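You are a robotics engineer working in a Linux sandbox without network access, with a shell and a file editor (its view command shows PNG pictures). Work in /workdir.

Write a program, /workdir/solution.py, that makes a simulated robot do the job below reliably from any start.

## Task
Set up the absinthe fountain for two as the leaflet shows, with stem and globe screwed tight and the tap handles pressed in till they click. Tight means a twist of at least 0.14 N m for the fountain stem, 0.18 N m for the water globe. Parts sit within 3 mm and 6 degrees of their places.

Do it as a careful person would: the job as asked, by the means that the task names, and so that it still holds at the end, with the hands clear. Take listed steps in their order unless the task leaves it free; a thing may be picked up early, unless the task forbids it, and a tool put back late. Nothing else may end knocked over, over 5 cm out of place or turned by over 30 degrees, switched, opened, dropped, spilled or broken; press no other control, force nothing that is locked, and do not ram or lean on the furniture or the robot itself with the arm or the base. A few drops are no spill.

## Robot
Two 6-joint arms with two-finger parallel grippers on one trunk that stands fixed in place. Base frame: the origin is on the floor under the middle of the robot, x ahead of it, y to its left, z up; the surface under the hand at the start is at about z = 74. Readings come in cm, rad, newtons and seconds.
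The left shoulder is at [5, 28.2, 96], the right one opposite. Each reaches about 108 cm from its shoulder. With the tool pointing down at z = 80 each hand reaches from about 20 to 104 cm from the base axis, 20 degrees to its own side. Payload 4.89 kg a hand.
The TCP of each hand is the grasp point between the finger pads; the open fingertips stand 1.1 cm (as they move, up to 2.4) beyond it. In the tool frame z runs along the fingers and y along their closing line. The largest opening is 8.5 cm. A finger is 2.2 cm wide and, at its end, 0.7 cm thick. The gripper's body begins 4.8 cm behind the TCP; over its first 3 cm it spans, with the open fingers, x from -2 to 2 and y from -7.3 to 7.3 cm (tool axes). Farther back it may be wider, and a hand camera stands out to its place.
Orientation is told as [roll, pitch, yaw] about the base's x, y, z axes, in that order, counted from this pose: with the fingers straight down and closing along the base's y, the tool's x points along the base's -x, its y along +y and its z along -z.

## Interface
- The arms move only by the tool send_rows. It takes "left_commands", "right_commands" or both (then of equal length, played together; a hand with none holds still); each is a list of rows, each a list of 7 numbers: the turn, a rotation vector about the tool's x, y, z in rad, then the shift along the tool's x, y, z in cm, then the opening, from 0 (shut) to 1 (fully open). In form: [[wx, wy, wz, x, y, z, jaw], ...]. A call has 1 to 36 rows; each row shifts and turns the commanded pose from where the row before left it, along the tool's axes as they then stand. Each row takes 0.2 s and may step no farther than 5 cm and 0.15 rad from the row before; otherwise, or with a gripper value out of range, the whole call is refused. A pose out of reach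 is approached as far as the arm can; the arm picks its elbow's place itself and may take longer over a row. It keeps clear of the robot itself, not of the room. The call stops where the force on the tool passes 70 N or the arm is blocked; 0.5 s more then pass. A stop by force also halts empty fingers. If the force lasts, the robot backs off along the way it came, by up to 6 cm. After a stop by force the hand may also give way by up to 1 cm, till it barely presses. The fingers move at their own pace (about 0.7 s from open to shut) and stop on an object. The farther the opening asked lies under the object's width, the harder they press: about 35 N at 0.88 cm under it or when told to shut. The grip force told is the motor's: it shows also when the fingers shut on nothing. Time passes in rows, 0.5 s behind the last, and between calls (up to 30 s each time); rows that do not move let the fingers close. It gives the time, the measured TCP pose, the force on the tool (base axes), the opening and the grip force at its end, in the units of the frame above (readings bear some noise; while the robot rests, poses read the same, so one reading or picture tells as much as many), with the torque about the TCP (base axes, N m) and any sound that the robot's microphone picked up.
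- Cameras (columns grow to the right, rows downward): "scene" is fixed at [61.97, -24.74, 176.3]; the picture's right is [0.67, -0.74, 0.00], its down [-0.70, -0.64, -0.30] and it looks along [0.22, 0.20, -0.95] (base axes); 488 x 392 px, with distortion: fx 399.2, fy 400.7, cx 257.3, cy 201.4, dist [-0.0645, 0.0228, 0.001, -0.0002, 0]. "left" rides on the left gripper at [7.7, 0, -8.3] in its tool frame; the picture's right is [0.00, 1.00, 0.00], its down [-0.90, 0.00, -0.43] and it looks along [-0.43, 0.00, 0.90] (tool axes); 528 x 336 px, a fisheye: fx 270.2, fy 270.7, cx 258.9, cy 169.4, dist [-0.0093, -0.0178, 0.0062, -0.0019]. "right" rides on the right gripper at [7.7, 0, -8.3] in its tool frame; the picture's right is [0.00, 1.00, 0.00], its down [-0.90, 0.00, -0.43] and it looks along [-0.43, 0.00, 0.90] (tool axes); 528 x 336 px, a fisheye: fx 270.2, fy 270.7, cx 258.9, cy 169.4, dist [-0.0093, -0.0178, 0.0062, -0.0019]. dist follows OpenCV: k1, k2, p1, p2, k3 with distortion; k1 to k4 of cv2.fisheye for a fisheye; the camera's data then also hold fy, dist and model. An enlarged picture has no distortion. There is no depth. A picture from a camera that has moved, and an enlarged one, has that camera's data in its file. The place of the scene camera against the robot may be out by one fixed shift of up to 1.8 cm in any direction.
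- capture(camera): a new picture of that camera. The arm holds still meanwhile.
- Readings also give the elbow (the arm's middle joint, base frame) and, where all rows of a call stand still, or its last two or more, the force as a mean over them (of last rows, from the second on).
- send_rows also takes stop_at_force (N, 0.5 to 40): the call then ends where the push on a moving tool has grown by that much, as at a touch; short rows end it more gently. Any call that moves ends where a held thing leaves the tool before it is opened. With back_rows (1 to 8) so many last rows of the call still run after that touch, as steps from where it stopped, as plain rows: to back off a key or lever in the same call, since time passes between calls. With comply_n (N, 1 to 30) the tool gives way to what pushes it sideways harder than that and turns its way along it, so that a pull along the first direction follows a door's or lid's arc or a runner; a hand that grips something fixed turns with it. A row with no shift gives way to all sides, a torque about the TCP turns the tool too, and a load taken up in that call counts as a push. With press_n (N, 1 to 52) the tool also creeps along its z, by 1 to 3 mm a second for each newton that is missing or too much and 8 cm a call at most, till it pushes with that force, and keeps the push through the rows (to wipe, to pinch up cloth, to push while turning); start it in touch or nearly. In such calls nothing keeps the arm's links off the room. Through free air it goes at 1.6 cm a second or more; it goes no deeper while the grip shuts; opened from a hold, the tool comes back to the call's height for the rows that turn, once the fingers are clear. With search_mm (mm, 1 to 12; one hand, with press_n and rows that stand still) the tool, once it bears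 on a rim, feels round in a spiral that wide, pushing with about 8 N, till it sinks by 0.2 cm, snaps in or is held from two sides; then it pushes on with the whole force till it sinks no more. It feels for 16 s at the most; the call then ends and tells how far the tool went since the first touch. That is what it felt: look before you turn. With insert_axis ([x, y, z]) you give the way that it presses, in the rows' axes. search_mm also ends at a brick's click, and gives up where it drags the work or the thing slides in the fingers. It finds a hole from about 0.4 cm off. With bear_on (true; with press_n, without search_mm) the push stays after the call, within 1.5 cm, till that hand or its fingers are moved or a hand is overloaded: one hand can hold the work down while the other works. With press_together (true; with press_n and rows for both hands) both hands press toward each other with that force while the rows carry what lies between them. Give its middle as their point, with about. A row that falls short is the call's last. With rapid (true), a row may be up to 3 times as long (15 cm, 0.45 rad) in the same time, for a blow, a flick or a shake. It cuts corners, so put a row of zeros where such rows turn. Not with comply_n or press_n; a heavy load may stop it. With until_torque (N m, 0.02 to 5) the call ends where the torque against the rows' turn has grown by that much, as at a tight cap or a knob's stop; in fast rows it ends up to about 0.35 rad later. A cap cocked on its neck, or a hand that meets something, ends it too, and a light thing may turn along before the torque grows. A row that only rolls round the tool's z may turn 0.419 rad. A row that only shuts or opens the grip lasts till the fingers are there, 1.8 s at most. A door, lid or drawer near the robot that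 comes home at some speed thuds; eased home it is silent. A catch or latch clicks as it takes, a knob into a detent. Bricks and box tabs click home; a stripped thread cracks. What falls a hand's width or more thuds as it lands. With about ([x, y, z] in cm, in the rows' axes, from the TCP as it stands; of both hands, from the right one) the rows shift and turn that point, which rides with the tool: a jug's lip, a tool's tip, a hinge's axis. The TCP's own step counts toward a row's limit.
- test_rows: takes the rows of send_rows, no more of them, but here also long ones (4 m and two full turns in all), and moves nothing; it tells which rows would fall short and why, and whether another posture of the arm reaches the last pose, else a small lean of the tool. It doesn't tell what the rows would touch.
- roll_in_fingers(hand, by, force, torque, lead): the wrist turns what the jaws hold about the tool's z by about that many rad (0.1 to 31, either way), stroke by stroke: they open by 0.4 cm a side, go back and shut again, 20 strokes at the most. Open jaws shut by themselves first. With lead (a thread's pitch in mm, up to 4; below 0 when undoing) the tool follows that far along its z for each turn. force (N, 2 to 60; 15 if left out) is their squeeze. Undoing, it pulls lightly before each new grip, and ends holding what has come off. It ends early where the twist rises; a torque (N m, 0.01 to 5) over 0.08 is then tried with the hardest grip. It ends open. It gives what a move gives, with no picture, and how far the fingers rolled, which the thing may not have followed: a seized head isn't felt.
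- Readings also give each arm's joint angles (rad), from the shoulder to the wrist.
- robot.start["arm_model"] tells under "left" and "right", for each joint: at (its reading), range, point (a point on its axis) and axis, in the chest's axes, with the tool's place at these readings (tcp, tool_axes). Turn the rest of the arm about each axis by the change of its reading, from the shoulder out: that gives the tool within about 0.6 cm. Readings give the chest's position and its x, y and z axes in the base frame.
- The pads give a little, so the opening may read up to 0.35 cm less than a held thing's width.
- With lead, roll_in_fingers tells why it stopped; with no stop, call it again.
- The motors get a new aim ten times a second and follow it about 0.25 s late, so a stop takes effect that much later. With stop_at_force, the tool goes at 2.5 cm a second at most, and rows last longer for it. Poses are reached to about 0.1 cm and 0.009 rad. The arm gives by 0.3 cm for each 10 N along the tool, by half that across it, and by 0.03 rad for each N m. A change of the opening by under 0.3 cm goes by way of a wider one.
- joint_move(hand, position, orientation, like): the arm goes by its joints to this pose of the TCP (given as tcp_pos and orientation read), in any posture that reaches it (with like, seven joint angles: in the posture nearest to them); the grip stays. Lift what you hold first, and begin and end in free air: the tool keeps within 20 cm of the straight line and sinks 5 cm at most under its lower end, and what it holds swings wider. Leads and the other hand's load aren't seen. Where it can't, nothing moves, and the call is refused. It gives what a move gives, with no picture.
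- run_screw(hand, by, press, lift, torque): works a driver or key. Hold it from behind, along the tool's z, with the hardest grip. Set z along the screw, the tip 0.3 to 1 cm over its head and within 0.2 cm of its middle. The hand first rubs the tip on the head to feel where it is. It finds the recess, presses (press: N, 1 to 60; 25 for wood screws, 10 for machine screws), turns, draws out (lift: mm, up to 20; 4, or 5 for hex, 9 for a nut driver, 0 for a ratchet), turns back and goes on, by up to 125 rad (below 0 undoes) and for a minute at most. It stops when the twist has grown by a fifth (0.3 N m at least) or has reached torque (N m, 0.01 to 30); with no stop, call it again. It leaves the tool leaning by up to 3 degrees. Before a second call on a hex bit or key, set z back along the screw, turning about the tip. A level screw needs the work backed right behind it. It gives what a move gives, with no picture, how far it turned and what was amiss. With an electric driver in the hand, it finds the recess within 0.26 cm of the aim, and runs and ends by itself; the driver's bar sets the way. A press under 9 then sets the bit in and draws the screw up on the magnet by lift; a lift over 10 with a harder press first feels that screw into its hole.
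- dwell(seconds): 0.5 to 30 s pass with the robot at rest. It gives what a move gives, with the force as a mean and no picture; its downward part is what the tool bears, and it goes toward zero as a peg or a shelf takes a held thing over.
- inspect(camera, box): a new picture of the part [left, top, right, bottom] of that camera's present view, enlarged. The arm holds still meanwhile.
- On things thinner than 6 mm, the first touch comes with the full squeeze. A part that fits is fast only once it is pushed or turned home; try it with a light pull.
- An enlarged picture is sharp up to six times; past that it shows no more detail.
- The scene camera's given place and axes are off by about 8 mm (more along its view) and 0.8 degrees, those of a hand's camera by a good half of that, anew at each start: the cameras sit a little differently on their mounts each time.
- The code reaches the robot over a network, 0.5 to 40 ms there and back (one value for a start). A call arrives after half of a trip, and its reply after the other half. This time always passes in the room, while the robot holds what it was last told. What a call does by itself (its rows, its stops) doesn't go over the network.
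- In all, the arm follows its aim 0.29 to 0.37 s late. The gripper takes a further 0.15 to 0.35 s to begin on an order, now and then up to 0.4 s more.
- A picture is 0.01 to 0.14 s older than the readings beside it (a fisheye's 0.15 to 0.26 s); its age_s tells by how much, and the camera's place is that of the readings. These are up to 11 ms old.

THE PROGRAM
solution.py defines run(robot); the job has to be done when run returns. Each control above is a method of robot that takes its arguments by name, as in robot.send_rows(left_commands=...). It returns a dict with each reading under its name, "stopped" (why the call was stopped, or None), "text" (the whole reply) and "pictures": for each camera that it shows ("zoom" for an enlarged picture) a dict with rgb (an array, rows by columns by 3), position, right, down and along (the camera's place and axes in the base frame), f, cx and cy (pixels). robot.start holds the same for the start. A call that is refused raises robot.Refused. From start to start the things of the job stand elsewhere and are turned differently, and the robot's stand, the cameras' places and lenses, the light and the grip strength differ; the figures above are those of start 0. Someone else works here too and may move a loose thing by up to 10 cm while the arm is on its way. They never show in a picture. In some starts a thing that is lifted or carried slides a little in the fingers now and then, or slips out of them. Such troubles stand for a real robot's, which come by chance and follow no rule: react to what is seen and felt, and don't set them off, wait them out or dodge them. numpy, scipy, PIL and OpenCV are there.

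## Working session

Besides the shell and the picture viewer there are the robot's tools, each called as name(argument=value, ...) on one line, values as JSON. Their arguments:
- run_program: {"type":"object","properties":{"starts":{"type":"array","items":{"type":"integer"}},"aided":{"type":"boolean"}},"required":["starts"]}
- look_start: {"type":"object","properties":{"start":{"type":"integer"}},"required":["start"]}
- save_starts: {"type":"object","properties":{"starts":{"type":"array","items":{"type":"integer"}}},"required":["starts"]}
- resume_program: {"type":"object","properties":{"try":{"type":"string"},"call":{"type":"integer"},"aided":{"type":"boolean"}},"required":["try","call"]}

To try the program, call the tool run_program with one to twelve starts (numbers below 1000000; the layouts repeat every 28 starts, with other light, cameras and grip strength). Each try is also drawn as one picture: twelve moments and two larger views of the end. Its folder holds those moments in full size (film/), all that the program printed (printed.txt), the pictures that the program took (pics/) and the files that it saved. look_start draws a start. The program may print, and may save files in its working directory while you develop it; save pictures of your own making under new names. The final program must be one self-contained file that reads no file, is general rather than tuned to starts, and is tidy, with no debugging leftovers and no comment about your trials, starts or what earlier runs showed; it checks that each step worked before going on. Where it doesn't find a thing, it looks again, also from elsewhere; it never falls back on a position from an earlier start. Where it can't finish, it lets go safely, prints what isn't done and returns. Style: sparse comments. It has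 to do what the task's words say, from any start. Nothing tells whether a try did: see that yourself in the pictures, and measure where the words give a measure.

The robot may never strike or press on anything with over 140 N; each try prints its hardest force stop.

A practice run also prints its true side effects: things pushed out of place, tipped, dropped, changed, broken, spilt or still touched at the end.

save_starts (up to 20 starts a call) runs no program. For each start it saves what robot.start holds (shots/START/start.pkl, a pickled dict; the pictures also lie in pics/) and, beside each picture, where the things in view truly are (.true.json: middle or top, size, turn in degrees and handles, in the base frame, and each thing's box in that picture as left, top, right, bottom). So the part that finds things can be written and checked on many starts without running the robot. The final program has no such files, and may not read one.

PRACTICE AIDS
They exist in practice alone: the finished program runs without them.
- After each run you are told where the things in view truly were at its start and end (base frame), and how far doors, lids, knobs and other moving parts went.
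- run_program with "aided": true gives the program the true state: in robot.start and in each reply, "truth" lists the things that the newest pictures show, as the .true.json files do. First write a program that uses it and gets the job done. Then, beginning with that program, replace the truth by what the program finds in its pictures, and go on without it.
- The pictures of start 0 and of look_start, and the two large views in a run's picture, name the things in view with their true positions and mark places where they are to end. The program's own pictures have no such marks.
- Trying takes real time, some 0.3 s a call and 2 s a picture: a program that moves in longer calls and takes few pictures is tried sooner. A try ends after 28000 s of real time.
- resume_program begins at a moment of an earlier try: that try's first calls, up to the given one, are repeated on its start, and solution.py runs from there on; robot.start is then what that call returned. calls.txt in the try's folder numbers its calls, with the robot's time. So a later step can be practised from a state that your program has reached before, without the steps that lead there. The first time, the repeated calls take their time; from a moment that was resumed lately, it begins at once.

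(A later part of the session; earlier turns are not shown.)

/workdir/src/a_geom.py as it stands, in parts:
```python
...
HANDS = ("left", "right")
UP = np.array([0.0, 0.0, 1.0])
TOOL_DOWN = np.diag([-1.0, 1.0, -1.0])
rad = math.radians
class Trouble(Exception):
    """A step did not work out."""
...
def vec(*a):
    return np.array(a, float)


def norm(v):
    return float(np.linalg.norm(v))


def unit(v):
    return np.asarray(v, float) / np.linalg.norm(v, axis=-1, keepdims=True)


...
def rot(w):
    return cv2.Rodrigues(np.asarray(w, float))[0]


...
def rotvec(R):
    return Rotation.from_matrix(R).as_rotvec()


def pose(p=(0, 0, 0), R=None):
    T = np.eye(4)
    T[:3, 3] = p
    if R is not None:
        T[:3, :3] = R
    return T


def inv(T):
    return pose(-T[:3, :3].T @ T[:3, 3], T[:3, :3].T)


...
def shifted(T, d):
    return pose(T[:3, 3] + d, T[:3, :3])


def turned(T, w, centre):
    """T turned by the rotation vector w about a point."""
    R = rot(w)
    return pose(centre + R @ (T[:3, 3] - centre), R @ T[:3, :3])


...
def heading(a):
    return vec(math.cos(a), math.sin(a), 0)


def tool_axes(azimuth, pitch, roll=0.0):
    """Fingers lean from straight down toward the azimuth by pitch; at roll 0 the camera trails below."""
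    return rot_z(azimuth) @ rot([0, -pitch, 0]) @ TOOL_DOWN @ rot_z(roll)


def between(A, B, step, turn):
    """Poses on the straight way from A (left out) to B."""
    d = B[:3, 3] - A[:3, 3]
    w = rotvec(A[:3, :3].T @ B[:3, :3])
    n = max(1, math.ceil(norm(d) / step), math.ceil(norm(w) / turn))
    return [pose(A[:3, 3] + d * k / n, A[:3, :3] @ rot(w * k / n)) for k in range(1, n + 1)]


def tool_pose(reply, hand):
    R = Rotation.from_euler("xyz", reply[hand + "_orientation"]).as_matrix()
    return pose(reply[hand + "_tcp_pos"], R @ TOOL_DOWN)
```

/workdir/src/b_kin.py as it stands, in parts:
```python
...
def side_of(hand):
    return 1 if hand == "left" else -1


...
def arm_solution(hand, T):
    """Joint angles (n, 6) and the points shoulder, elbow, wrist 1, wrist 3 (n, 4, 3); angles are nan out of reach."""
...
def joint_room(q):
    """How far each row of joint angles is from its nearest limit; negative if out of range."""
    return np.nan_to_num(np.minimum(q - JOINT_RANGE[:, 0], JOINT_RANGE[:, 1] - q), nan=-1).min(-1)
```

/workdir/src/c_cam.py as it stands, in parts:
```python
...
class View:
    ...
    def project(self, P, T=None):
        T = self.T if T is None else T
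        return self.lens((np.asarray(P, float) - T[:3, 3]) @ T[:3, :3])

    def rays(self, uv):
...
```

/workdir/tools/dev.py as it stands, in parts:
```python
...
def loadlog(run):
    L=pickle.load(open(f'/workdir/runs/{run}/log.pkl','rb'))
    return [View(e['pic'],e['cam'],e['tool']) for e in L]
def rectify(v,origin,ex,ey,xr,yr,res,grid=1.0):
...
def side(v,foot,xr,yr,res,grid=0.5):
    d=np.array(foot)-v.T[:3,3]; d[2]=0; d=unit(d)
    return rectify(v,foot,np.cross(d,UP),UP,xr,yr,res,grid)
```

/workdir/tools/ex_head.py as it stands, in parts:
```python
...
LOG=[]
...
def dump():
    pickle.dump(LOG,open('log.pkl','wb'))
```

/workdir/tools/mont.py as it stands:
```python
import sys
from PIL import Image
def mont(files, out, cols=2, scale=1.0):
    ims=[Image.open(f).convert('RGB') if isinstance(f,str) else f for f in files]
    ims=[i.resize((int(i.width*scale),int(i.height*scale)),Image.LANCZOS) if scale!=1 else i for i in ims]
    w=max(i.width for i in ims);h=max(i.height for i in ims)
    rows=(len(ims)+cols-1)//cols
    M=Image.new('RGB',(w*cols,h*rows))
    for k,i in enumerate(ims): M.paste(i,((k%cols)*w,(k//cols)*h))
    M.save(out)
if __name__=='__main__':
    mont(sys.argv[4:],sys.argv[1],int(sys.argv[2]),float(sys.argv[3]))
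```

```bash
cd /workdir; cat > /tmp/reg.py <<'EOF'
exec(open('/workdir/tools/dev.py').read())
V=loadlog('004_start0')
def reg(i,j):
    a,b=V[i],V[j]
    yy,xx=np.mgrid[:528,:528]
    b.T=a.T
    uv=a.project(a.T[:3,3]+b.rays(np.stack([xx,yy],-1).astype(float))*30).astype(np.float32)
    A=cv2.remap(cv2.cvtColor(a.rgb,cv2.COLOR_RGB2GRAY).astype(np.float32),uv[...,0],uv[...,1],cv2.INTER_CUBIC)
    k=b.f[0]/a.f[0]
    B=cv2.GaussianBlur(cv2.cvtColor(b.rgb,cv2.COLOR_RGB2GRAY).astype(np.float32),(0,0),k*0.6)
    W=np.eye(2,3,dtype=np.float32)
    c,W=cv2.findTransformECC(B,A,W,cv2.MOTION_TRANSLATION,(3,100,1e-6),None,1)
    print(i,j,round(k,2),'shift in coarse px',W[:,2]/k,round(c,3), 'expected if -0.5:',round(-0.5+0.5/k,2))
for p in [(19,20),(26,27),(26,28),(22,23),(0,1),(0,2),(0,3),(0,4),(25,26),(25,27),(25,28),(29,30),(5,6),(7,8)]: reg(*p)
EOF
python3 /tmp/reg.py
cat > /tmp/meas.py <<'EOF'
exec(open('/workdir/tools/dev.py').read())
V=loadlog('004_start0'); x=np.load('/tmp/cal004.npy')
M=pose((7.7,0,-8.35),rot([-0.3487,-0.3492,1.5424]))@pose(x[:3],rot(x[3:6]))
for v in V: v.T=v.tool@M; v.c=v.c-0.5
if __name__=='__main__':
  ims=[side(V[14],(83,-2,74),(-4,4),(0,6),0.0125),side(V[15],(71.1,-4.8,74),(-4,4),(-1,5),0.0125),side(V[17],(95.4,-0.9,74),(-4,4),(-1,5),0.0125),side(V[21],(74.6,5.7,74),(-3,3),(-0.3,4.2),0.0094)]
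  mont(ims,'/workdir/view/a.png',2)
EOF
python3 /tmp/meas.py
```

```text
19 20 2.39 shift in coarse px [-0.214 -0.278] 0.995 expected if -0.5: -0.29
26 27 2.96 shift in coarse px [-0.007 -0.332] 0.972 expected if -0.5: -0.33
26 28 3.28 shift in coarse px [0.645 0.271] 0.989 expected if -0.5: -0.35
22 23 2.5 shift in coarse px [0.004 0.039] 0.988 expected if -0.5: -0.3
0 1 5.08 shift in coarse px [-0.874 -0.398] 0.991 expected if -0.5: -0.4
0 2 5.64 shift in coarse px [-0.888 -0.452] 0.989 expected if -0.5: -0.41
0 3 5.6 shift in coarse px [-0.894 -0.512] 0.984 expected if -0.5: -0.41
0 4 5.64 shift in coarse px [-0.898 -0.373] 0.972 expected if -0.5: -0.41
25 26 2.22 shift in coarse px [-0.515 -0.438] 0.978 expected if -0.5: -0.28
25 27 6.59 shift in coarse px [-0.524 -1.018] 0.95 expected if -0.5: -0.42
25 28 7.29 shift in coarse px [-0.173 -0.577] 0.979 expected if -0.5: -0.43
29 30 3.04 shift in coarse px [-0.547 -0.555] 0.945 expected if -0.5: -0.34
5 6 1.99 shift in coarse px [-0.54  -0.449] 0.972 expected if -0.5: -0.25
7 8 2.12 shift in coarse px [-0.543 -0.463] 0.981 expected if -0.5: -0.26
```

View /workdir/view/a.png

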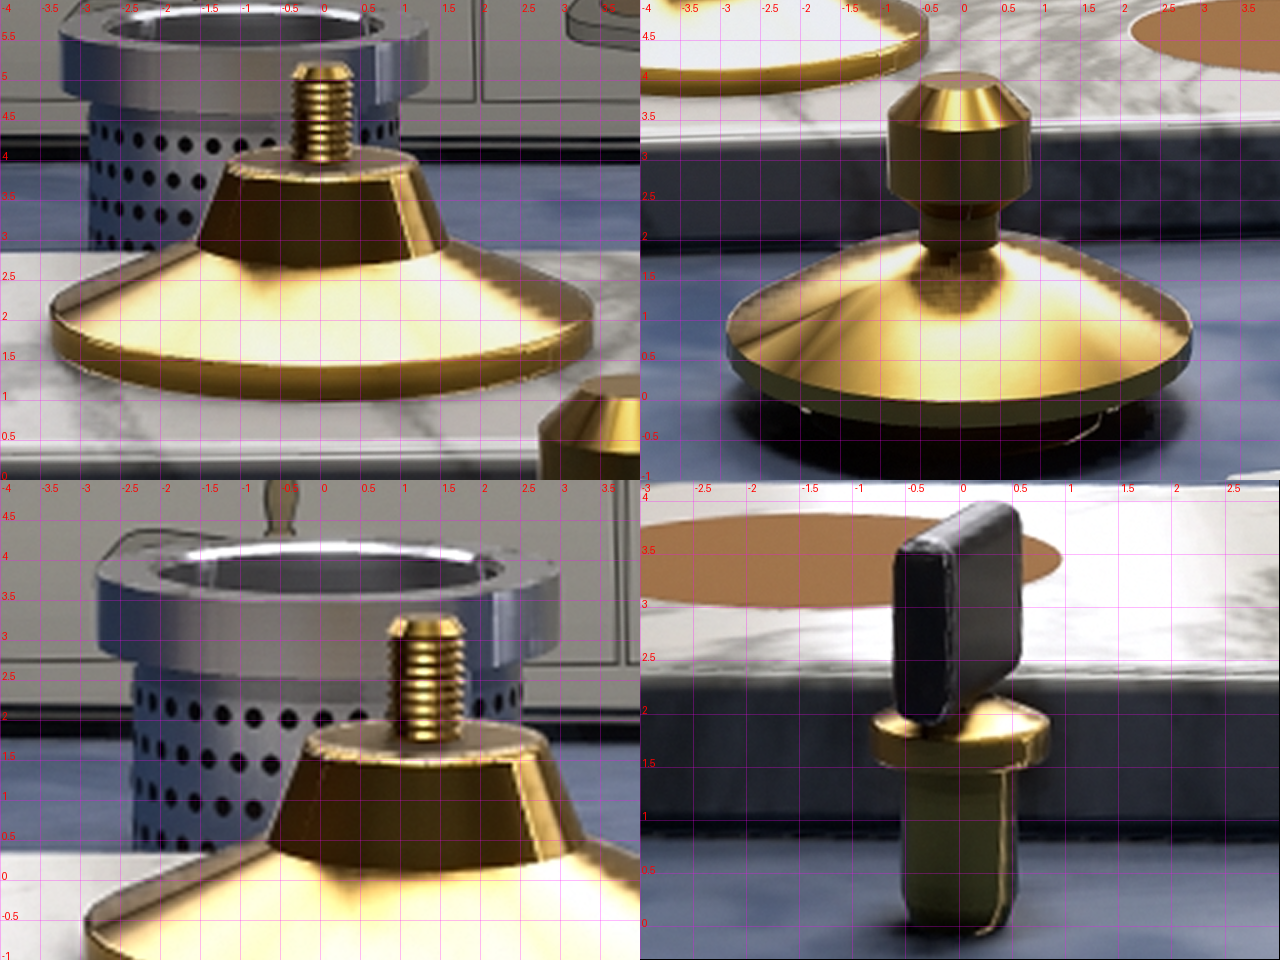

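```bash
cd /workdir; cat > /tmp/m2.py <<'EOF'
exec(open('/tmp/meas.py').read().split("if __name__")[0])
S=(73.1,21.3,75.2)
ims=[side(V[22],S,(-2.5,2.5),(-1,19),0.022,1),side(V[24],S,(-2,2),(-1,8),0.01),side(V[23],S,(-2,2),(10,19),0.01)]
M_=Image.new('RGB',(1750,910)); x0=0
for i in ims: M_.paste(i,(x0,0)); x0+=i.width
a=rad(103)
M_.paste(rectify(V[20],(62.5,8.3,74),heading(a),UP,(3,11),(-0.5,3),0.0115,0.5),(x0,0))
M_.paste(rectify(V[27],(62.5,8.3,76.2),heading(a),heading(a+np.pi/2),(3,11),(-1.5,1.5),0.0115,0.5),(x0,310))
M_.paste(rectify(V[26],(62.5,8.3,76.2),heading(a),heading(a+np.pi/2),(-8,3),(-2.2,2.2),0.016,0.5),(x0,580))
M_.save('/workdir/view/a.png')
a=rad(-87)
im1=rectify(V[30],(71.4,-32.5,75.4),heading(a),heading(a+np.pi/2),(-8,8),(-2.5,2.5),0.0125,0.5)
im2=rectify(V[10],(83,-2,75.8),heading(-np.pi/2),heading(0),(-16,16),(-6.5,6.5),0.025,1)
im2=rectify(V[6],(83,-2,75.8),heading(-np.pi/2),heading(0),(-16,16),(-6.5,6.5),0.025,1)
M_=Image.new('RGB',(1280,920)); M_.paste(im1,(0,0)); M_.paste(im2,(0,400)); M_.save('/workdir/view/b.png')
EOF
python3 /tmp/m2.py
```

```text
(no output)
```

View /workdir/view/a.png

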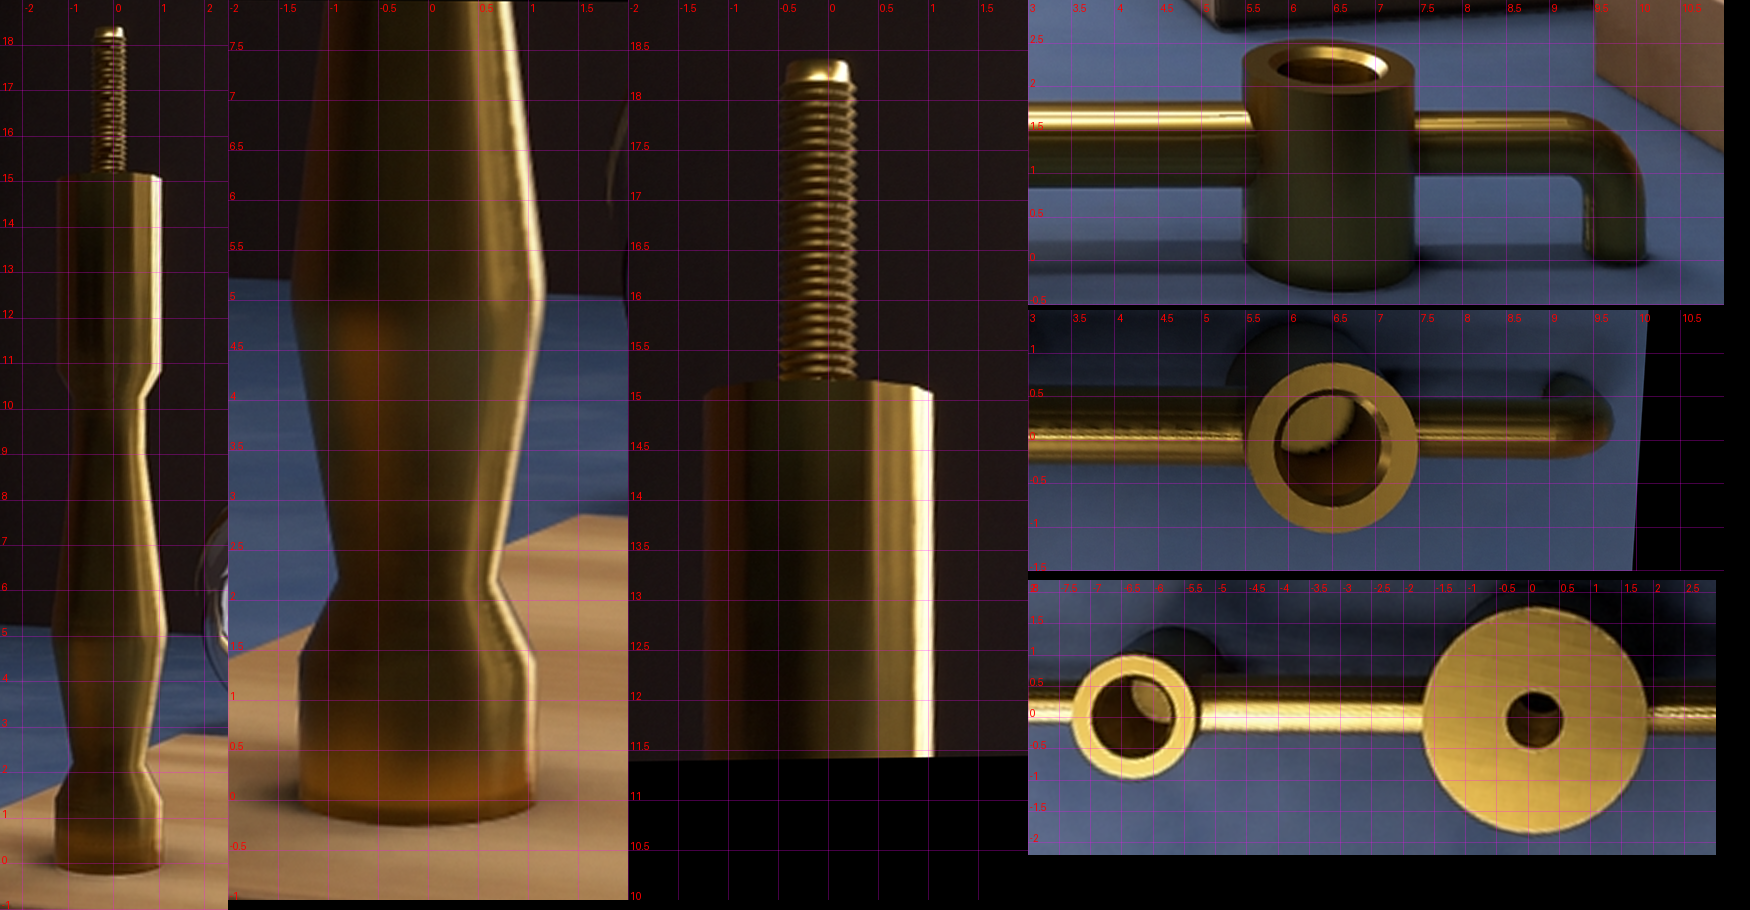

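View /workdir/view/b.png

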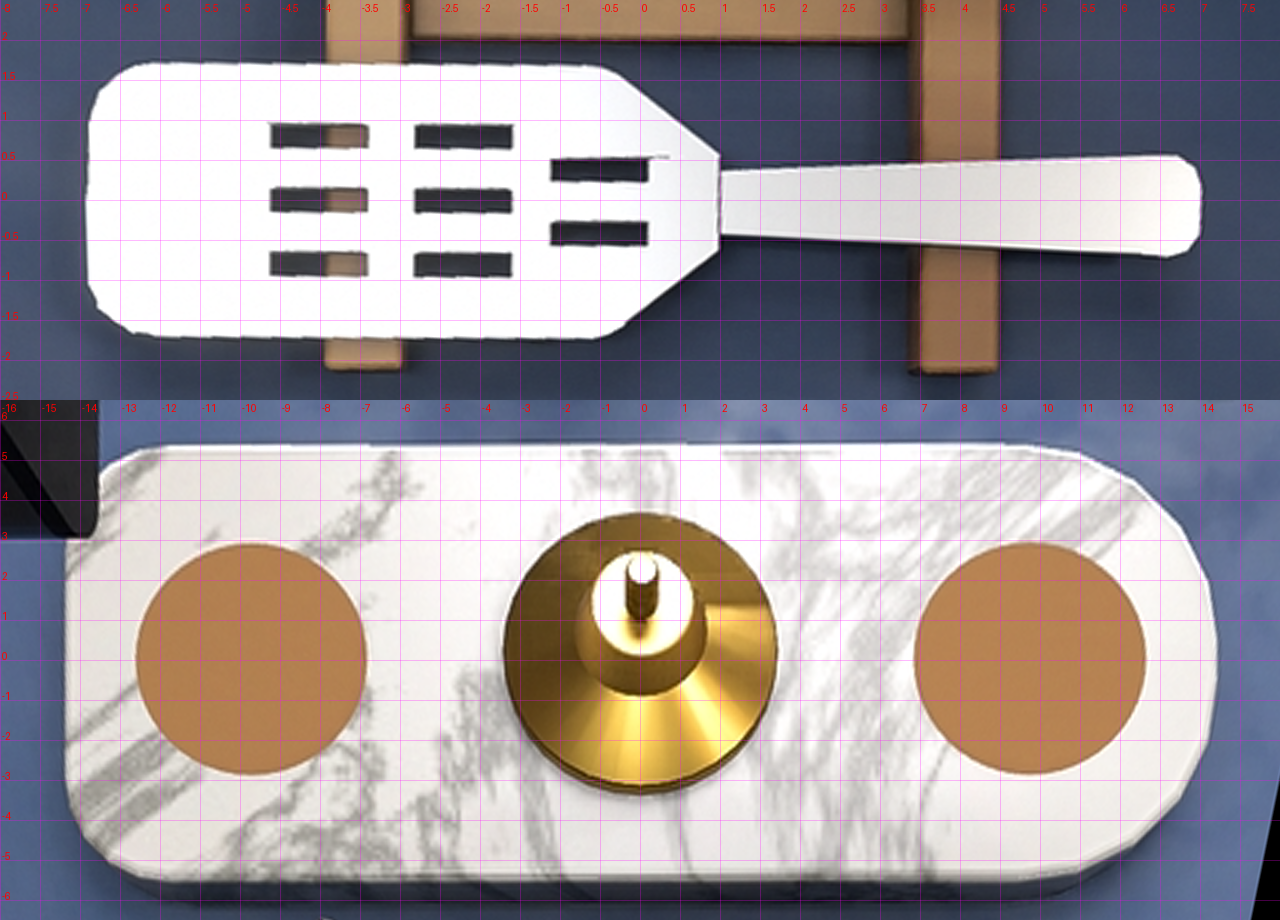

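```bash
cd /workdir
cat > /tmp/m3.py <<'EOF'
exec(open('/tmp/meas.py').read().split("if __name__")[0])
# leaflet plane: find tilt/yaw so that the panel frame is a rectangle
v=V[1]; a=v.rgb[::-1,::-1]
def line(p,q):
    p,q=np.array(p)/1.2,np.array(q)/1.2; n=unit(vec(-(q-p)[1],(q-p)[0])); pts=[]
    g=cv2.cvtColor(np.ascontiguousarray(a),cv2.COLOR_RGB2GRAY).astype(float)
    for t in np.linspace(0.05,0.95,40):
        s=np.arange(-3,3.01,0.1); P=p+t*(q-p)+s[:,None]*n
        pr=ndimage.map_coordinates(g,[P[:,1],P[:,0]],order=3); pts.append(P[pr.argmin()])
    l=cv2.fitLine(np.float32(pts),cv2.DIST_HUBER,0,0.01,0.01).ravel(); return np.cross([l[2],l[3],1],[l[2]+l[0],l[3]+l[1],1])
T_,B_,L_,R_=line((95,48),(528,56)),line((82,609),(519,623)),line((95,48),(82,609)),line((528,56),(519,623))
C=[np.cross(T_,L_),np.cross(T_,R_),np.cross(B_,R_),np.cross(B_,L_)]; C=np.array([c[:2]/c[2] for c in C]); print(C)
D=v.rays(527-C)
n=unit(np.cross(np.cross(np.cross(D[0],D[1]),np.cross(D[3],D[2])),np.cross(np.cross(D[0],D[3]),np.cross(D[1],D[2]))))
P=D/np.abs(D@n)[:,None]; w,h=norm(P[1]-P[0]),norm(P[3]-P[0]); print(n,w,h,(P[1]-P[0])@(P[3]-P[0])/w/h)
W=1400;H=int(W*h/w)
Hm=cv2.getPerspectiveTransform(np.float32(C),np.float32([[0,0],[W,0],[W,H],[0,H]]))
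im=cv2.warpPerspective(np.ascontiguousarray(a),Hm,(W,H),flags=cv2.INTER_CUBIC)[620:1400]
im=Image.fromarray(im); d=ImageDraw.Draw(im,'RGBA')
for y in range(0,780,50): d.line([0,y,W,y],fill=(255,0,255,60)); d.text((2,y),str(y),fill=(255,0,0))
for x in range(0,W,50): d.line([x,0,x,780],fill=(255,0,255,60)); d.text((x,2),str(x),fill=(255,0,0))
im.save('/workdir/view/a.png')
V5=loadlog('005_start0')
for v in V5: v.T=v.tool@M; v.c=v.c-0.5
ims=[rectify(V5[1],(54.92,25.07,109.88),(1,0,0),UP,(-11,9),(-3.5,22),0.035,1),rectify(V5[3],(55.08,24.92,110.14),(1,0,0),UP,(-8,8),(-3.5,22),0.035,1),side(V[16],(93.4,-17.3,74),(-4,4),(-1,12),0.018,1)]
M_=Image.new('RGB',(1480,730)); x0=0
for i in ims: M_.paste(i,(x0,0)); x0+=i.width
M_.save('/workdir/view/b.png')
EOF
python3 /tmp/m3.py
```

```text
[[ 77.655  38.697]
 [440.33   46.436]
 [431.736 519.655]
 [ 68.557 507.9  ]]
[-0.866  0.037  0.498] 0.2573999835881317 0.33825553242302747 5.82236778903768e-05
```

View /workdir/view/a.png

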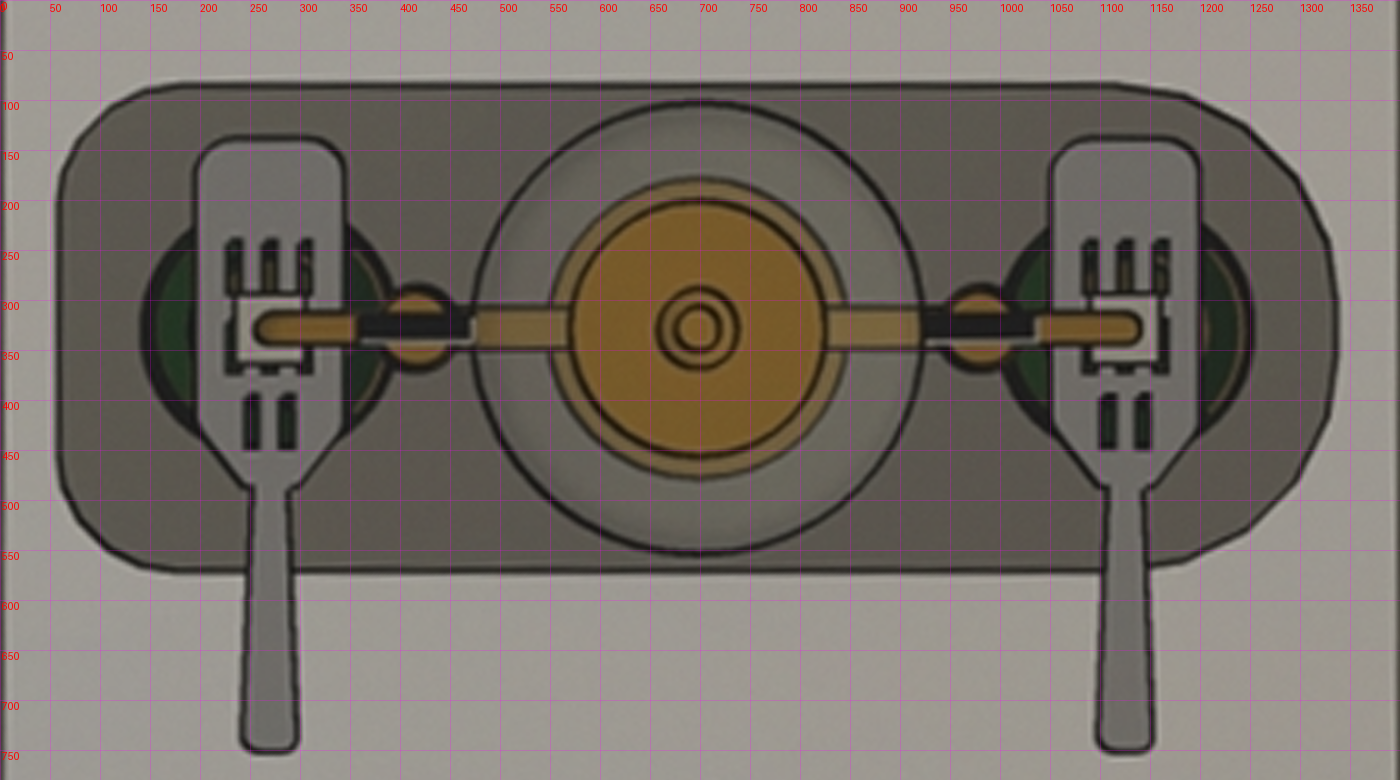

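View /workdir/view/b.png

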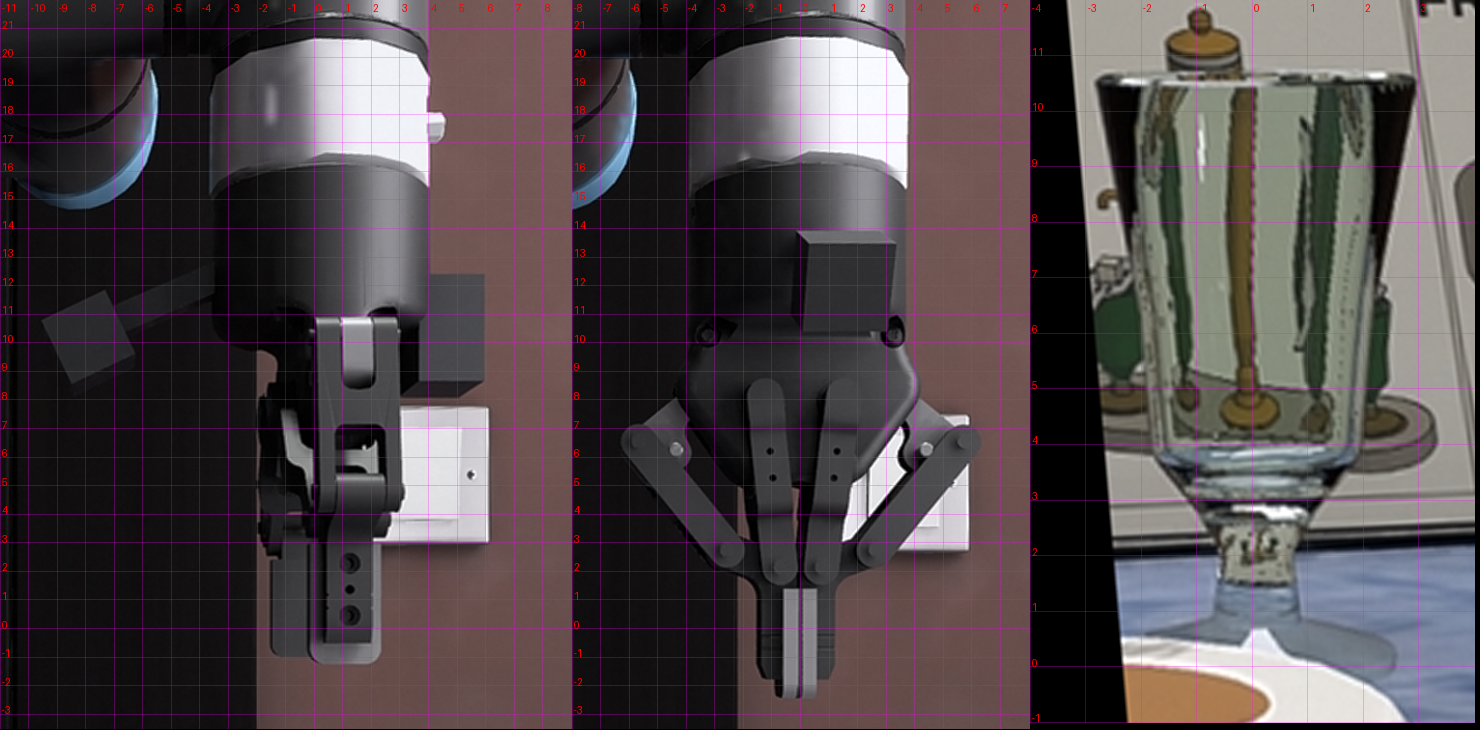

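```bash
cd /workdir
cat > tools/ex2.py <<'EOF'
def f2(a,n=2): return np.round(np.array(a,float),n).tolist()
class Rig:
    def __init__(s,robot):
        s.robot=robot; s.r=robot.start; s.jaw={'left':1.0,'right':1.0}
        s.cmd={h:tool_pose(s.r,h) for h in HANDS}
    def T(s,h): return tool_pose(s.r,h)
    def rows(s,h,P,still=2,**kw):
        rows=[]
        for a,b in zip(P,P[1:]):
            D=inv(a)@b; s.cmd[h]=s.cmd[h]@D
            rows.append([*map(float,rotvec(D[:3,:3])),*map(float,D[:3,3]),s.jaw[h]])
        rows+=[[0,0,0,0,0,0,s.jaw[h]]]*still
        for i in range(0,len(rows),36):
            s.r=s.robot.send_rows(**{h+'_commands':rows[i:i+36]},**kw)
            if s.r['stopped']: print('  stopped:',s.r['stopped']); break
        return s.r
    def go(s,h,B,step=4.5,turn=0.14,fix=0,**kw):
        for k in range(fix+1):
            A=s.T(h); P=[A]+between(A,B,step,turn)
            q=arm_solution(h,np.array(P))[0]
            if joint_room(q).min()<-0.03: raise Trouble(f'OUT OF RANGE {f2(q[joint_room(q).argmin()])}')
            s.rows(h,P,**kw)
    def say(s,h,tag,goal=None):
        T=s.T(h); e=''
        if goal is not None: e=f'err {f2(T[:3,3]-goal[:3,3])} {f2(rotvec(T[:3,:3]@goal[:3,:3].T),3)}'
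        extra=[l for l in s.r['text'].split('\n') if not l.startswith(('time','left','right','chest'))]
        print(tag,'t',s.r['time'],f2(T[:3,3]),e,'F',s.r[h+'_ft_force'],'M',s.r[h+'_ft_torque'],'w',s.r[h+'_gripper_width'],s.r[h+'_gripper_force'],extra)
    def grip(s,h,j):
        s.jaw[h]=j; s.rows(h,[],still=1)
    def truth(s,name):
        r=s.robot.capture(camera='scene')
        out=[t for t in r['truth'] if t['name'] in name]
        print('  truth',[(t['name'][-6:],t['centre'],t['yaw'],t['tilt']) for t in out]); return out
    def arc(s,h,c,ang,dz=0,step=0.14,**kw):
        A=s.T(h); n=math.ceil(abs(ang)/step)
        return s.rows(h,[shifted(turned(A,UP*ang*k/n,c),UP*dz*k/n) for k in range(n+1)],**kw)
EOF
cat > /tmp/explore.py <<'EOF'
def run(robot):
    g=Rig(robot); h='left'
    g.go('right',pose((50,-35,110),tool_axes(0,0)))
    S=vec(73.1,21.35,88.5); R=tool_axes(rad(-15),rad(30))
    G=pose(S,R)
    g.go(h,G@pose((0,0,-9))); g.say(h,'pre',g.cmd[h])
    g.go(h,G,fix=1); g.say(h,'at',g.cmd[h]);g.say(h,'at',G)
    g.grip(h,0); g.say(h,'grip',G)
    g.go(h,shifted(G,UP*7),step=2); g.say(h,'lift',g.cmd[h])
    c=vec(83,-2,78+13.3)
    P=pose(c,tool_axes(rad(5),rad(30)))
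    g.go(h,shifted(P,UP*4)); g.say(h,'over',g.cmd[h])
    g.go(h,shifted(P,UP*1.6),fix=1); g.say(h,'over',shifted(P,UP*1.6))
    g.truth(['fountain stem','fountain base'])
    g.go(h,P,step=0.1,stop_at_force=4); g.say(h,'touch',P)
    g.truth(['fountain stem','fountain base'])
    for k in range(5):
        for j in range(3):
            g.arc(h,c,-rad(25),dz=-0.01); g.say(h,'turn',pose(c,g.T(h)[:3,:3]))
        g.truth(['fountain stem','fountain base'])
        g.grip(h,0.45); g.say(h,'open')
        g.arc(h,c,rad(75))
        g.go(h,pose((83,-2,g.T(h)[2,3]),P[:3,:3])); g.say(h,'back')
        g.grip(h,0); g.say(h,'grip')
EOF
cat src/a_geom.py src/b_kin.py src/c_cam.py tools/ex_head.py tools/ex2.py /tmp/explore.py > solution.py
```

```text
(no output)
```

run_program(starts=[0], aided=true)

```text
start 0: the program ran to its end; ended at 84 s after 52 calls; force stops 0; side effects: ab stem is still touched; picture: runs/006_start0/film.png
truly, at the start (base frame, cm): fountain base middle [83.0, -2.0, 76.6], turned -90.0 degrees; tap crossbar middle [62.5, 8.3, 75.1], turned 103.0 degrees; ice basket middle [95.4, -0.9, 75.9], turned -173.0 degrees; fountain lid middle [71.1, -4.8, 76.0], turned -88.0 degrees; absinthe glass middle [93.4, -17.3, 79.3], turned 88.0 degrees; slotted spoon middle [71.4, -32.5, 75.3], turned -87.0 degrees; sugar cube middle [98.2, -33.9, 74.8], turned 70.0 degrees; absinthe glass middle [62.3, -15.8, 79.3], turned -172.0 degrees; slotted spoon middle [78.2, -32.2, 75.3], turned -87.0 degrees; sugar cube middle [63.5, -7.7, 74.8], turned -81.0 degrees; fountain stem middle [73.1, 21.3, 84.3], turned 2.0 degrees; tap handle middle [74.6, 5.7, 75.9], turned -15.0 degrees; tap handle middle [68.8, 36.3, 75.9], turned 16.0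 degrees; water globe middle [97.1, 23.8, 79.3], turned 93.0 degrees; drying block middle [63.8, 26.0, 75.0], turned -90.0 degrees; spoon rest middle [74.8, -32.6, 74.6], turned -87.0 degrees
truly, at the end (base frame, cm): fountain base middle [82.9, -1.9, 76.6], turned -90.0 degrees; tap crossbar middle [62.5, 8.3, 75.1], turned 103.0 degrees; ice basket middle [95.4, -0.9, 75.9], turned -173.0 degrees; fountain lid middle [71.1, -4.8, 76.0], turned -88.0 degrees; absinthe glass middle [93.4, -17.3, 79.3], turned 88.0 degrees; slotted spoon middle [71.4, -32.5, 75.3], turned -87.0 degrees; sugar cube middle [98.2, -33.9, 74.8], turned 70.0 degrees; absinthe glass middle [62.3, -15.8, 79.3], turned -172.0 degrees; slotted spoon middle [78.2, -32.2, 75.3], turned -87.0 degrees; sugar cube middle [63.5, -7.7, 74.8], turned -81.0 degrees; fountain stem middle [83.0, -1.9, 87.5], turned 6.0 degrees; tap handle middle [74.6, 5.7, 75.9], turned -15.0 degrees; tap handle middle [68.8, 36.3, 75.9], turned 16.0 degrees; water globe middle [97.1, 23.8, 79.3], turned 93.0 degrees; peg board middle [79.6, 21.5, 75.1], turned -88.0 degrees; leaflet middle [113.8, -15.6, 87.3], turned -92.0 degrees

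open t 39.1 [82.95, -1.92, 91.79]  F [0.1, -0.5, -0.3] M [0.01, 0.01, 0.02] w 3.82 0.1 []
back t 43.4 [83.09, -1.93, 91.83]  F [0.1, 0.1, 0.4] M [0.01, -0.02, -0.01] w 3.82 0.2 []
grip t 44.9 [83.1, -1.88, 91.83]  F [-1.0, 2.8, 0.2] M [0.09, 0.01, 0.01] w 2.29 35.3 []
turn t 46.8 [83.11, -1.96, 91.83] err [0.11, 0.04, 0.53] [0.0, 0.0, 0.0] F [-1.6, 2.0, -0.1] M [0.18, -0.11, 0.04] w 2.29 34.9 []
turn t 48.6 [83.06, -2.05, 91.81] err [0.06, -0.05, 0.51] [0.0, 0.0, 0.0] F [-3.6, 3.4, 1.0] M [0.04, -0.02, 0.03] w 2.29 34.7 []
turn t 50.5 [83.02, -2.1, 91.8] err [0.02, -0.1, 0.5] [0.0, 0.0, 0.0] F [-5.0, 1.6, 0.2] M [0.0, -0.04, 0.07] w 2.29 34.4 []
  truth [('n base', [82.9, -1.9, 76.6], -90.0, 0), ('n stem', [83.0, -1.9, 87.6], 157.0, 0)]
open t 52.2 [82.99, -2.08, 91.8]  F [0.6, 0.1, 0.5] M [0.01, 0.0, -0.01] w 3.88 0.0 []
back t 56.5 [83.06, -1.97, 91.83]  F [0.3, 0.9, -0.1] M [-0.01, -0.03, 0.02] w 3.88 0.1 []
grip t 58.0 [83.06, -1.92, 91.84]  F [0.2, 2.6, 0.4] M [0.0, 0.01, 0.02] w 2.24 34.9 []
turn t 59.9 [83.05, -1.97, 91.83] err [0.05, 0.03, 0.53] [0.0, 0.0, 0.0] F [-0.4, 2.1, 2.0] M [0.01, 0.02, -0.04] w 2.24 35.2 []
turn t 61.7 [83.04, -2.01, 91.82] err [0.04, -0.01, 0.52] [0.0, 0.0, 0.0] F [-3.7, 2.2, 0.7] M [0.01, 0.02, 0.02] w 2.24 34.9 []
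turn t 63.6 [83.0, -2.03, 91.8] err [0.0, -0.03, 0.5] [0.0, 0.0, 0.0] F [-3.8, -0.9, 2.0] M [0.02, 0.01, 0.03] w 2.24 34.8 []
  truth [('n base', [82.9, -1.9, 76.6], -90.0, 0), ('n stem', [83.0, -1.9, 87.6], 81.0, 0)]
open t 65.3 [82.98, -2.04, 91.8]  F [0.1, -0.1, 0.3] M [-0.03, 0.0, 0.02] w 3.89 0.0 []
back t 69.7 [83.02, -1.96, 91.82]  F [1.4, -0.7, 0.2] M [0.04, 0.02, -0.01] w 3.89 0.0 []
grip t 70.9 [83.02, -1.92, 91.82]  F [-0.5, 2.0, -1.1] M [0.07, -0.02, 0.01] w 2.25 34.4 []
turn t 72.8 [83.01, -1.94, 91.81] err [0.01, 0.06, 0.51] [0.0, 0.0, 0.0] F [-0.3, -2.3, 2.5] M [-0.04, 0.02, 0.01] w 2.25 34.6 []
turn t 74.7 [82.99, -1.97, 91.8] err [-0.01, 0.03, 0.5] [0.0, 0.0, 0.0] F [1.0, 0.2, 2.7] M [0.0, -0.02, 0.04] w 2.25 35.1 []
turn t 76.5 [82.97, -1.98, 91.8] err [-0.03, 0.02, 0.5] [0.0, 0.0, 0.0] F [-0.7, 1.8, 4.1] M [0.05, 0.03, 0.01] w 2.25 34.6 []
  truth [('n base', [82.9, -1.9, 76.6], -90.0, 0), ('n stem', [82.9, -1.9, 87.5], 6.0, 0)]
open t 78.2 [82.97, -1.98, 91.79]  F [-0.5, 0.1, 0.6] M [0.0, 0.02, 0.0] w 3.79 0.1 []
back t 82.6 [83.09, -2.0, 91.7]  F [0.1, -0.3, 0.1] M [-0.01, -0.01, 0.0] w 3.79 0.1 []
grip t 84.0 [83.13, -1.94, 91.73]  F [-0.2, 2.9, 0.3] M [0.05, -0.01, 0.02] w 2.28 35.2 []
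```

```bash
cd /workdir; head -32 runs/006_start0/printed.txt | cut -c1-250
```

```text
pre t 4.1 [68.71, 22.51, 96.41] err [-0.05, -0.03, 0.13] [-0.002, 0.002, 0.002] F [0.7, -0.5, -0.2] M [-0.01, 0.05, -0.03] w 8.51 0.1 []
at t 7.1 [73.07, 21.35, 88.53] err [0.0, 0.04, 0.01] [0.002, -0.001, -0.003] F [0.0, -0.6, -0.1] M [-0.02, 0.04, -0.02] w 8.51 0.0 []
at t 7.1 [73.07, 21.35, 88.53] err [-0.03, 0.0, 0.03] [0.006, 0.002, -0.007] F [0.0, -0.6, -0.1] M [-0.02, 0.04, -0.02] w 8.51 0.0 []
grip t 8.9 [73.07, 21.35, 88.53] err [-0.03, 0.0, 0.03] [0.005, 0.0, -0.007] F [-0.3, -0.3, -1.0] M [-0.01, -0.01, 0.01] w 2.27 34.7 []
lift t 10.8 [73.01, 21.25, 95.6] err [-0.11, -0.07, 0.11] [-0.002, -0.0, -0.001] F [-0.8, 0.1, -3.0] M [0.02, 0.0, 0.03] w 2.27 34.8 []
over t 13.1 [83.29, -2.04, 95.32] err [0.16, -0.12, 0.17] [-0.005, 0.001, -0.003] F [-0.8, -0.1, -2.9] M [-0.02, -0.02, -0.01] w 2.27 34.7 []
over t 15.6 [83.03, -1.93, 92.94] err [0.03, 0.07, 0.04] [-0.006, -0.001, -0.004] F [0.9, 0.1, -2.9] M [0.01, 0.01, 0.0] w 2.27 34.7 []
  truth [('n base', [83.0, -2.0, 76.6], -90.0, 0), ('n stem', [83.0, -2.0, 88.7], 22.0, 1)]
  stopped: stopped in row 12 (left hand): the force on the tool changed by as much as was asked; the commanded pose now lies on the row's line, as far along as the tool got
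touch t 18.6 [82.92, -1.87, 91.88] err [-0.08, 0.13, 0.58] [-0.002, 0.001, -0.003] F [0.1, -0.7, -4.2] M [0.19, 0.04, 0.01] w 2.27 34.6 ["stopped in row 12 (left hand): the force on the tool changed by as much as was asked; the commanded pose now lie
  truth [('n base', [82.9, -1.9, 76.6], -90.0, 0), ('n stem', [82.9, -1.9, 87.7], 22.0, 0)]
turn t 20.5 [82.92, -1.88, 91.87] err [-0.08, 0.12, 0.57] [0.0, 0.0, 0.0] F [-1.2, -1.4, -3.8] M [0.02, -0.01, 0.01] w 2.27 34.8 []
turn t 22.4 [82.92, -1.89, 91.87] err [-0.08, 0.11, 0.57] [0.0, 0.0, 0.0] F [-3.4, -2.1, -3.7] M [0.03, -0.02, 0.03] w 2.27 34.6 []
turn t 24.2 [82.99, -1.87, 91.88] err [-0.01, 0.13, 0.58] [0.0, 0.0, 0.0] F [-4.4, -1.6, -3.8] M [0.04, 0.1, 0.05] w 2.27 35.1 []
  truth [('n base', [82.9, -1.9, 76.6], -90.0, 0), ('n stem', [83.0, -1.9, 87.7], -54.0, 0)]
open t 26.0 [82.98, -1.85, 91.93]  F [0.5, 0.8, -0.9] M [0.01, -0.04, 0.0] w 3.79 0.0 []
back t 30.3 [82.99, -2.0, 91.82]  F [-0.2, -0.2, -0.8] M [0.0, 0.0, 0.01] w 3.79 0.1 []
grip t 31.8 [82.96, -1.88, 91.81]  F [-1.4, 1.6, 0.7] M [0.01, 0.02, 0.01] w 2.23 35.0 []
turn t 33.6 [82.97, -1.9, 91.8] err [-0.03, 0.1, 0.5] [0.0, 0.0, 0.0] F [-4.2, 1.0, -0.2] M [0.03, 0.07, 0.05] w 2.23 34.2 []
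turn t 35.5 [82.97, -1.91, 91.79] err [-0.03, 0.09, 0.49] [0.0, 0.0, 0.0] F [-6.0, 1.5, 0.0] M [0.12, 0.08, 0.05] w 2.23 34.9 []
turn t 37.4 [82.96, -1.92, 91.78] err [-0.04, 0.08, 0.48] [0.0, 0.0, 0.0] F [-6.5, 1.1, 0.6] M [0.09, 0.12, 0.02] w 2.23 35.2 []
  truth [('n base', [82.9, -1.9, 76.6], -90.0, 0), ('n stem', [82.9, -1.9, 87.6], -129.0, 0)]
open t 39.1 [82.95, -1.92, 91.79]  F [0.1, -0.5, -0.3] M [0.01, 0.01, 0.02] w 3.82 0.1 []
back t 43.4 [83.09, -1.93, 91.83]  F [0.1, 0.1, 0.4] M [0.01, -0.02, -0.01] w 3.82 0.2 []
grip t 44.9 [83.1, -1.88, 91.83]  F [-1.0, 2.8, 0.2] M [0.09, 0.01, 0.01] w 2.29 35.3 []
turn t 46.8 [83.11, -1.96, 91.83] err [0.11, 0.04, 0.53] [0.0, 0.0, 0.0] F [-1.6, 2.0, -0.1] M [0.18, -0.11, 0.04] w 2.29 34.9 []
turn t 48.6 [83.06, -2.05, 91.81] err [0.06, -0.05, 0.51] [0.0, 0.0, 0.0] F [-3.6, 3.4, 1.0] M [0.04, -0.02, 0.03] w 2.29 34.7 []
turn t 50.5 [83.02, -2.1, 91.8] err [0.02, -0.1, 0.5] [0.0, 0.0, 0.0] F [-5.0, 1.6, 0.2] M [0.0, -0.04, 0.07] w 2.29 34.4 []
  truth [('n base', [82.9, -1.9, 76.6], -90.0, 0), ('n stem', [83.0, -1.9, 87.6], 157.0, 0)]
open t 52.2 [82.99, -2.08, 91.8]  F [0.6, 0.1, 0.5] M [0.01, 0.0, -0.01] w 3.88 0.0 []
back t 56.5 [83.06, -1.97, 91.83]  F [0.3, 0.9, -0.1] M [-0.01, -0.03, 0.02] w 3.88 0.1 []
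grip t 58.0 [83.06, -1.92, 91.84]  F [0.2, 2.6, 0.4] M [0.0, 0.01, 0.02] w 2.24 34.9 []
```

```bash
cd /workdir
cat > /tmp/explore.py <<'EOF'
def both(g,goals):
    rows={}
    for h,B in goals.items():
        A=g.T(h); P=[A]+between(A,B,4.5,0.14)
        rows[h]=[[*map(float,rotvec((inv(a)@b)[:3,:3])),*map(float,(inv(a)@b)[:3,3]),1.0] for a,b in zip(P,P[1:])]
    n=max(map(len,rows.values()))+2
    g.r=g.robot.send_rows(**{h+'_commands':r+[[0,0,0,0,0,0,1.0]]*(n-len(r)) for h,r in rows.items()})
    if g.r['stopped']: print(g.r['stopped'])
def run(robot):
    g=Rig(robot)
    for c in ('left','right','scene'):
        LOG.append(dict(tag='start',cam=c,pic=robot.start['pictures'][c],tool=g.T(c) if c!='scene' else None))
    both(g,{h:pose((*g.T(h)[:2,3],110),TOOL_DOWN) for h in HANDS})
    for x,y,p in ((44,20,0),(64,14,0),(84,24,0)):
        both(g,{h:pose((x,y*side_of(h),110),tool_axes(0,rad(p))) for h in HANDS})
        for h in HANDS:
            r=robot.capture(camera=h); LOG.append(dict(tag='survey',cam=h,pic=r['pictures'][h],tool=g.T(h)))
    dump()
EOF
cat src/a_geom.py src/b_kin.py src/c_cam.py tools/ex_head.py tools/ex2.py /tmp/explore.py > solution.py
```

```text
(no output)
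```

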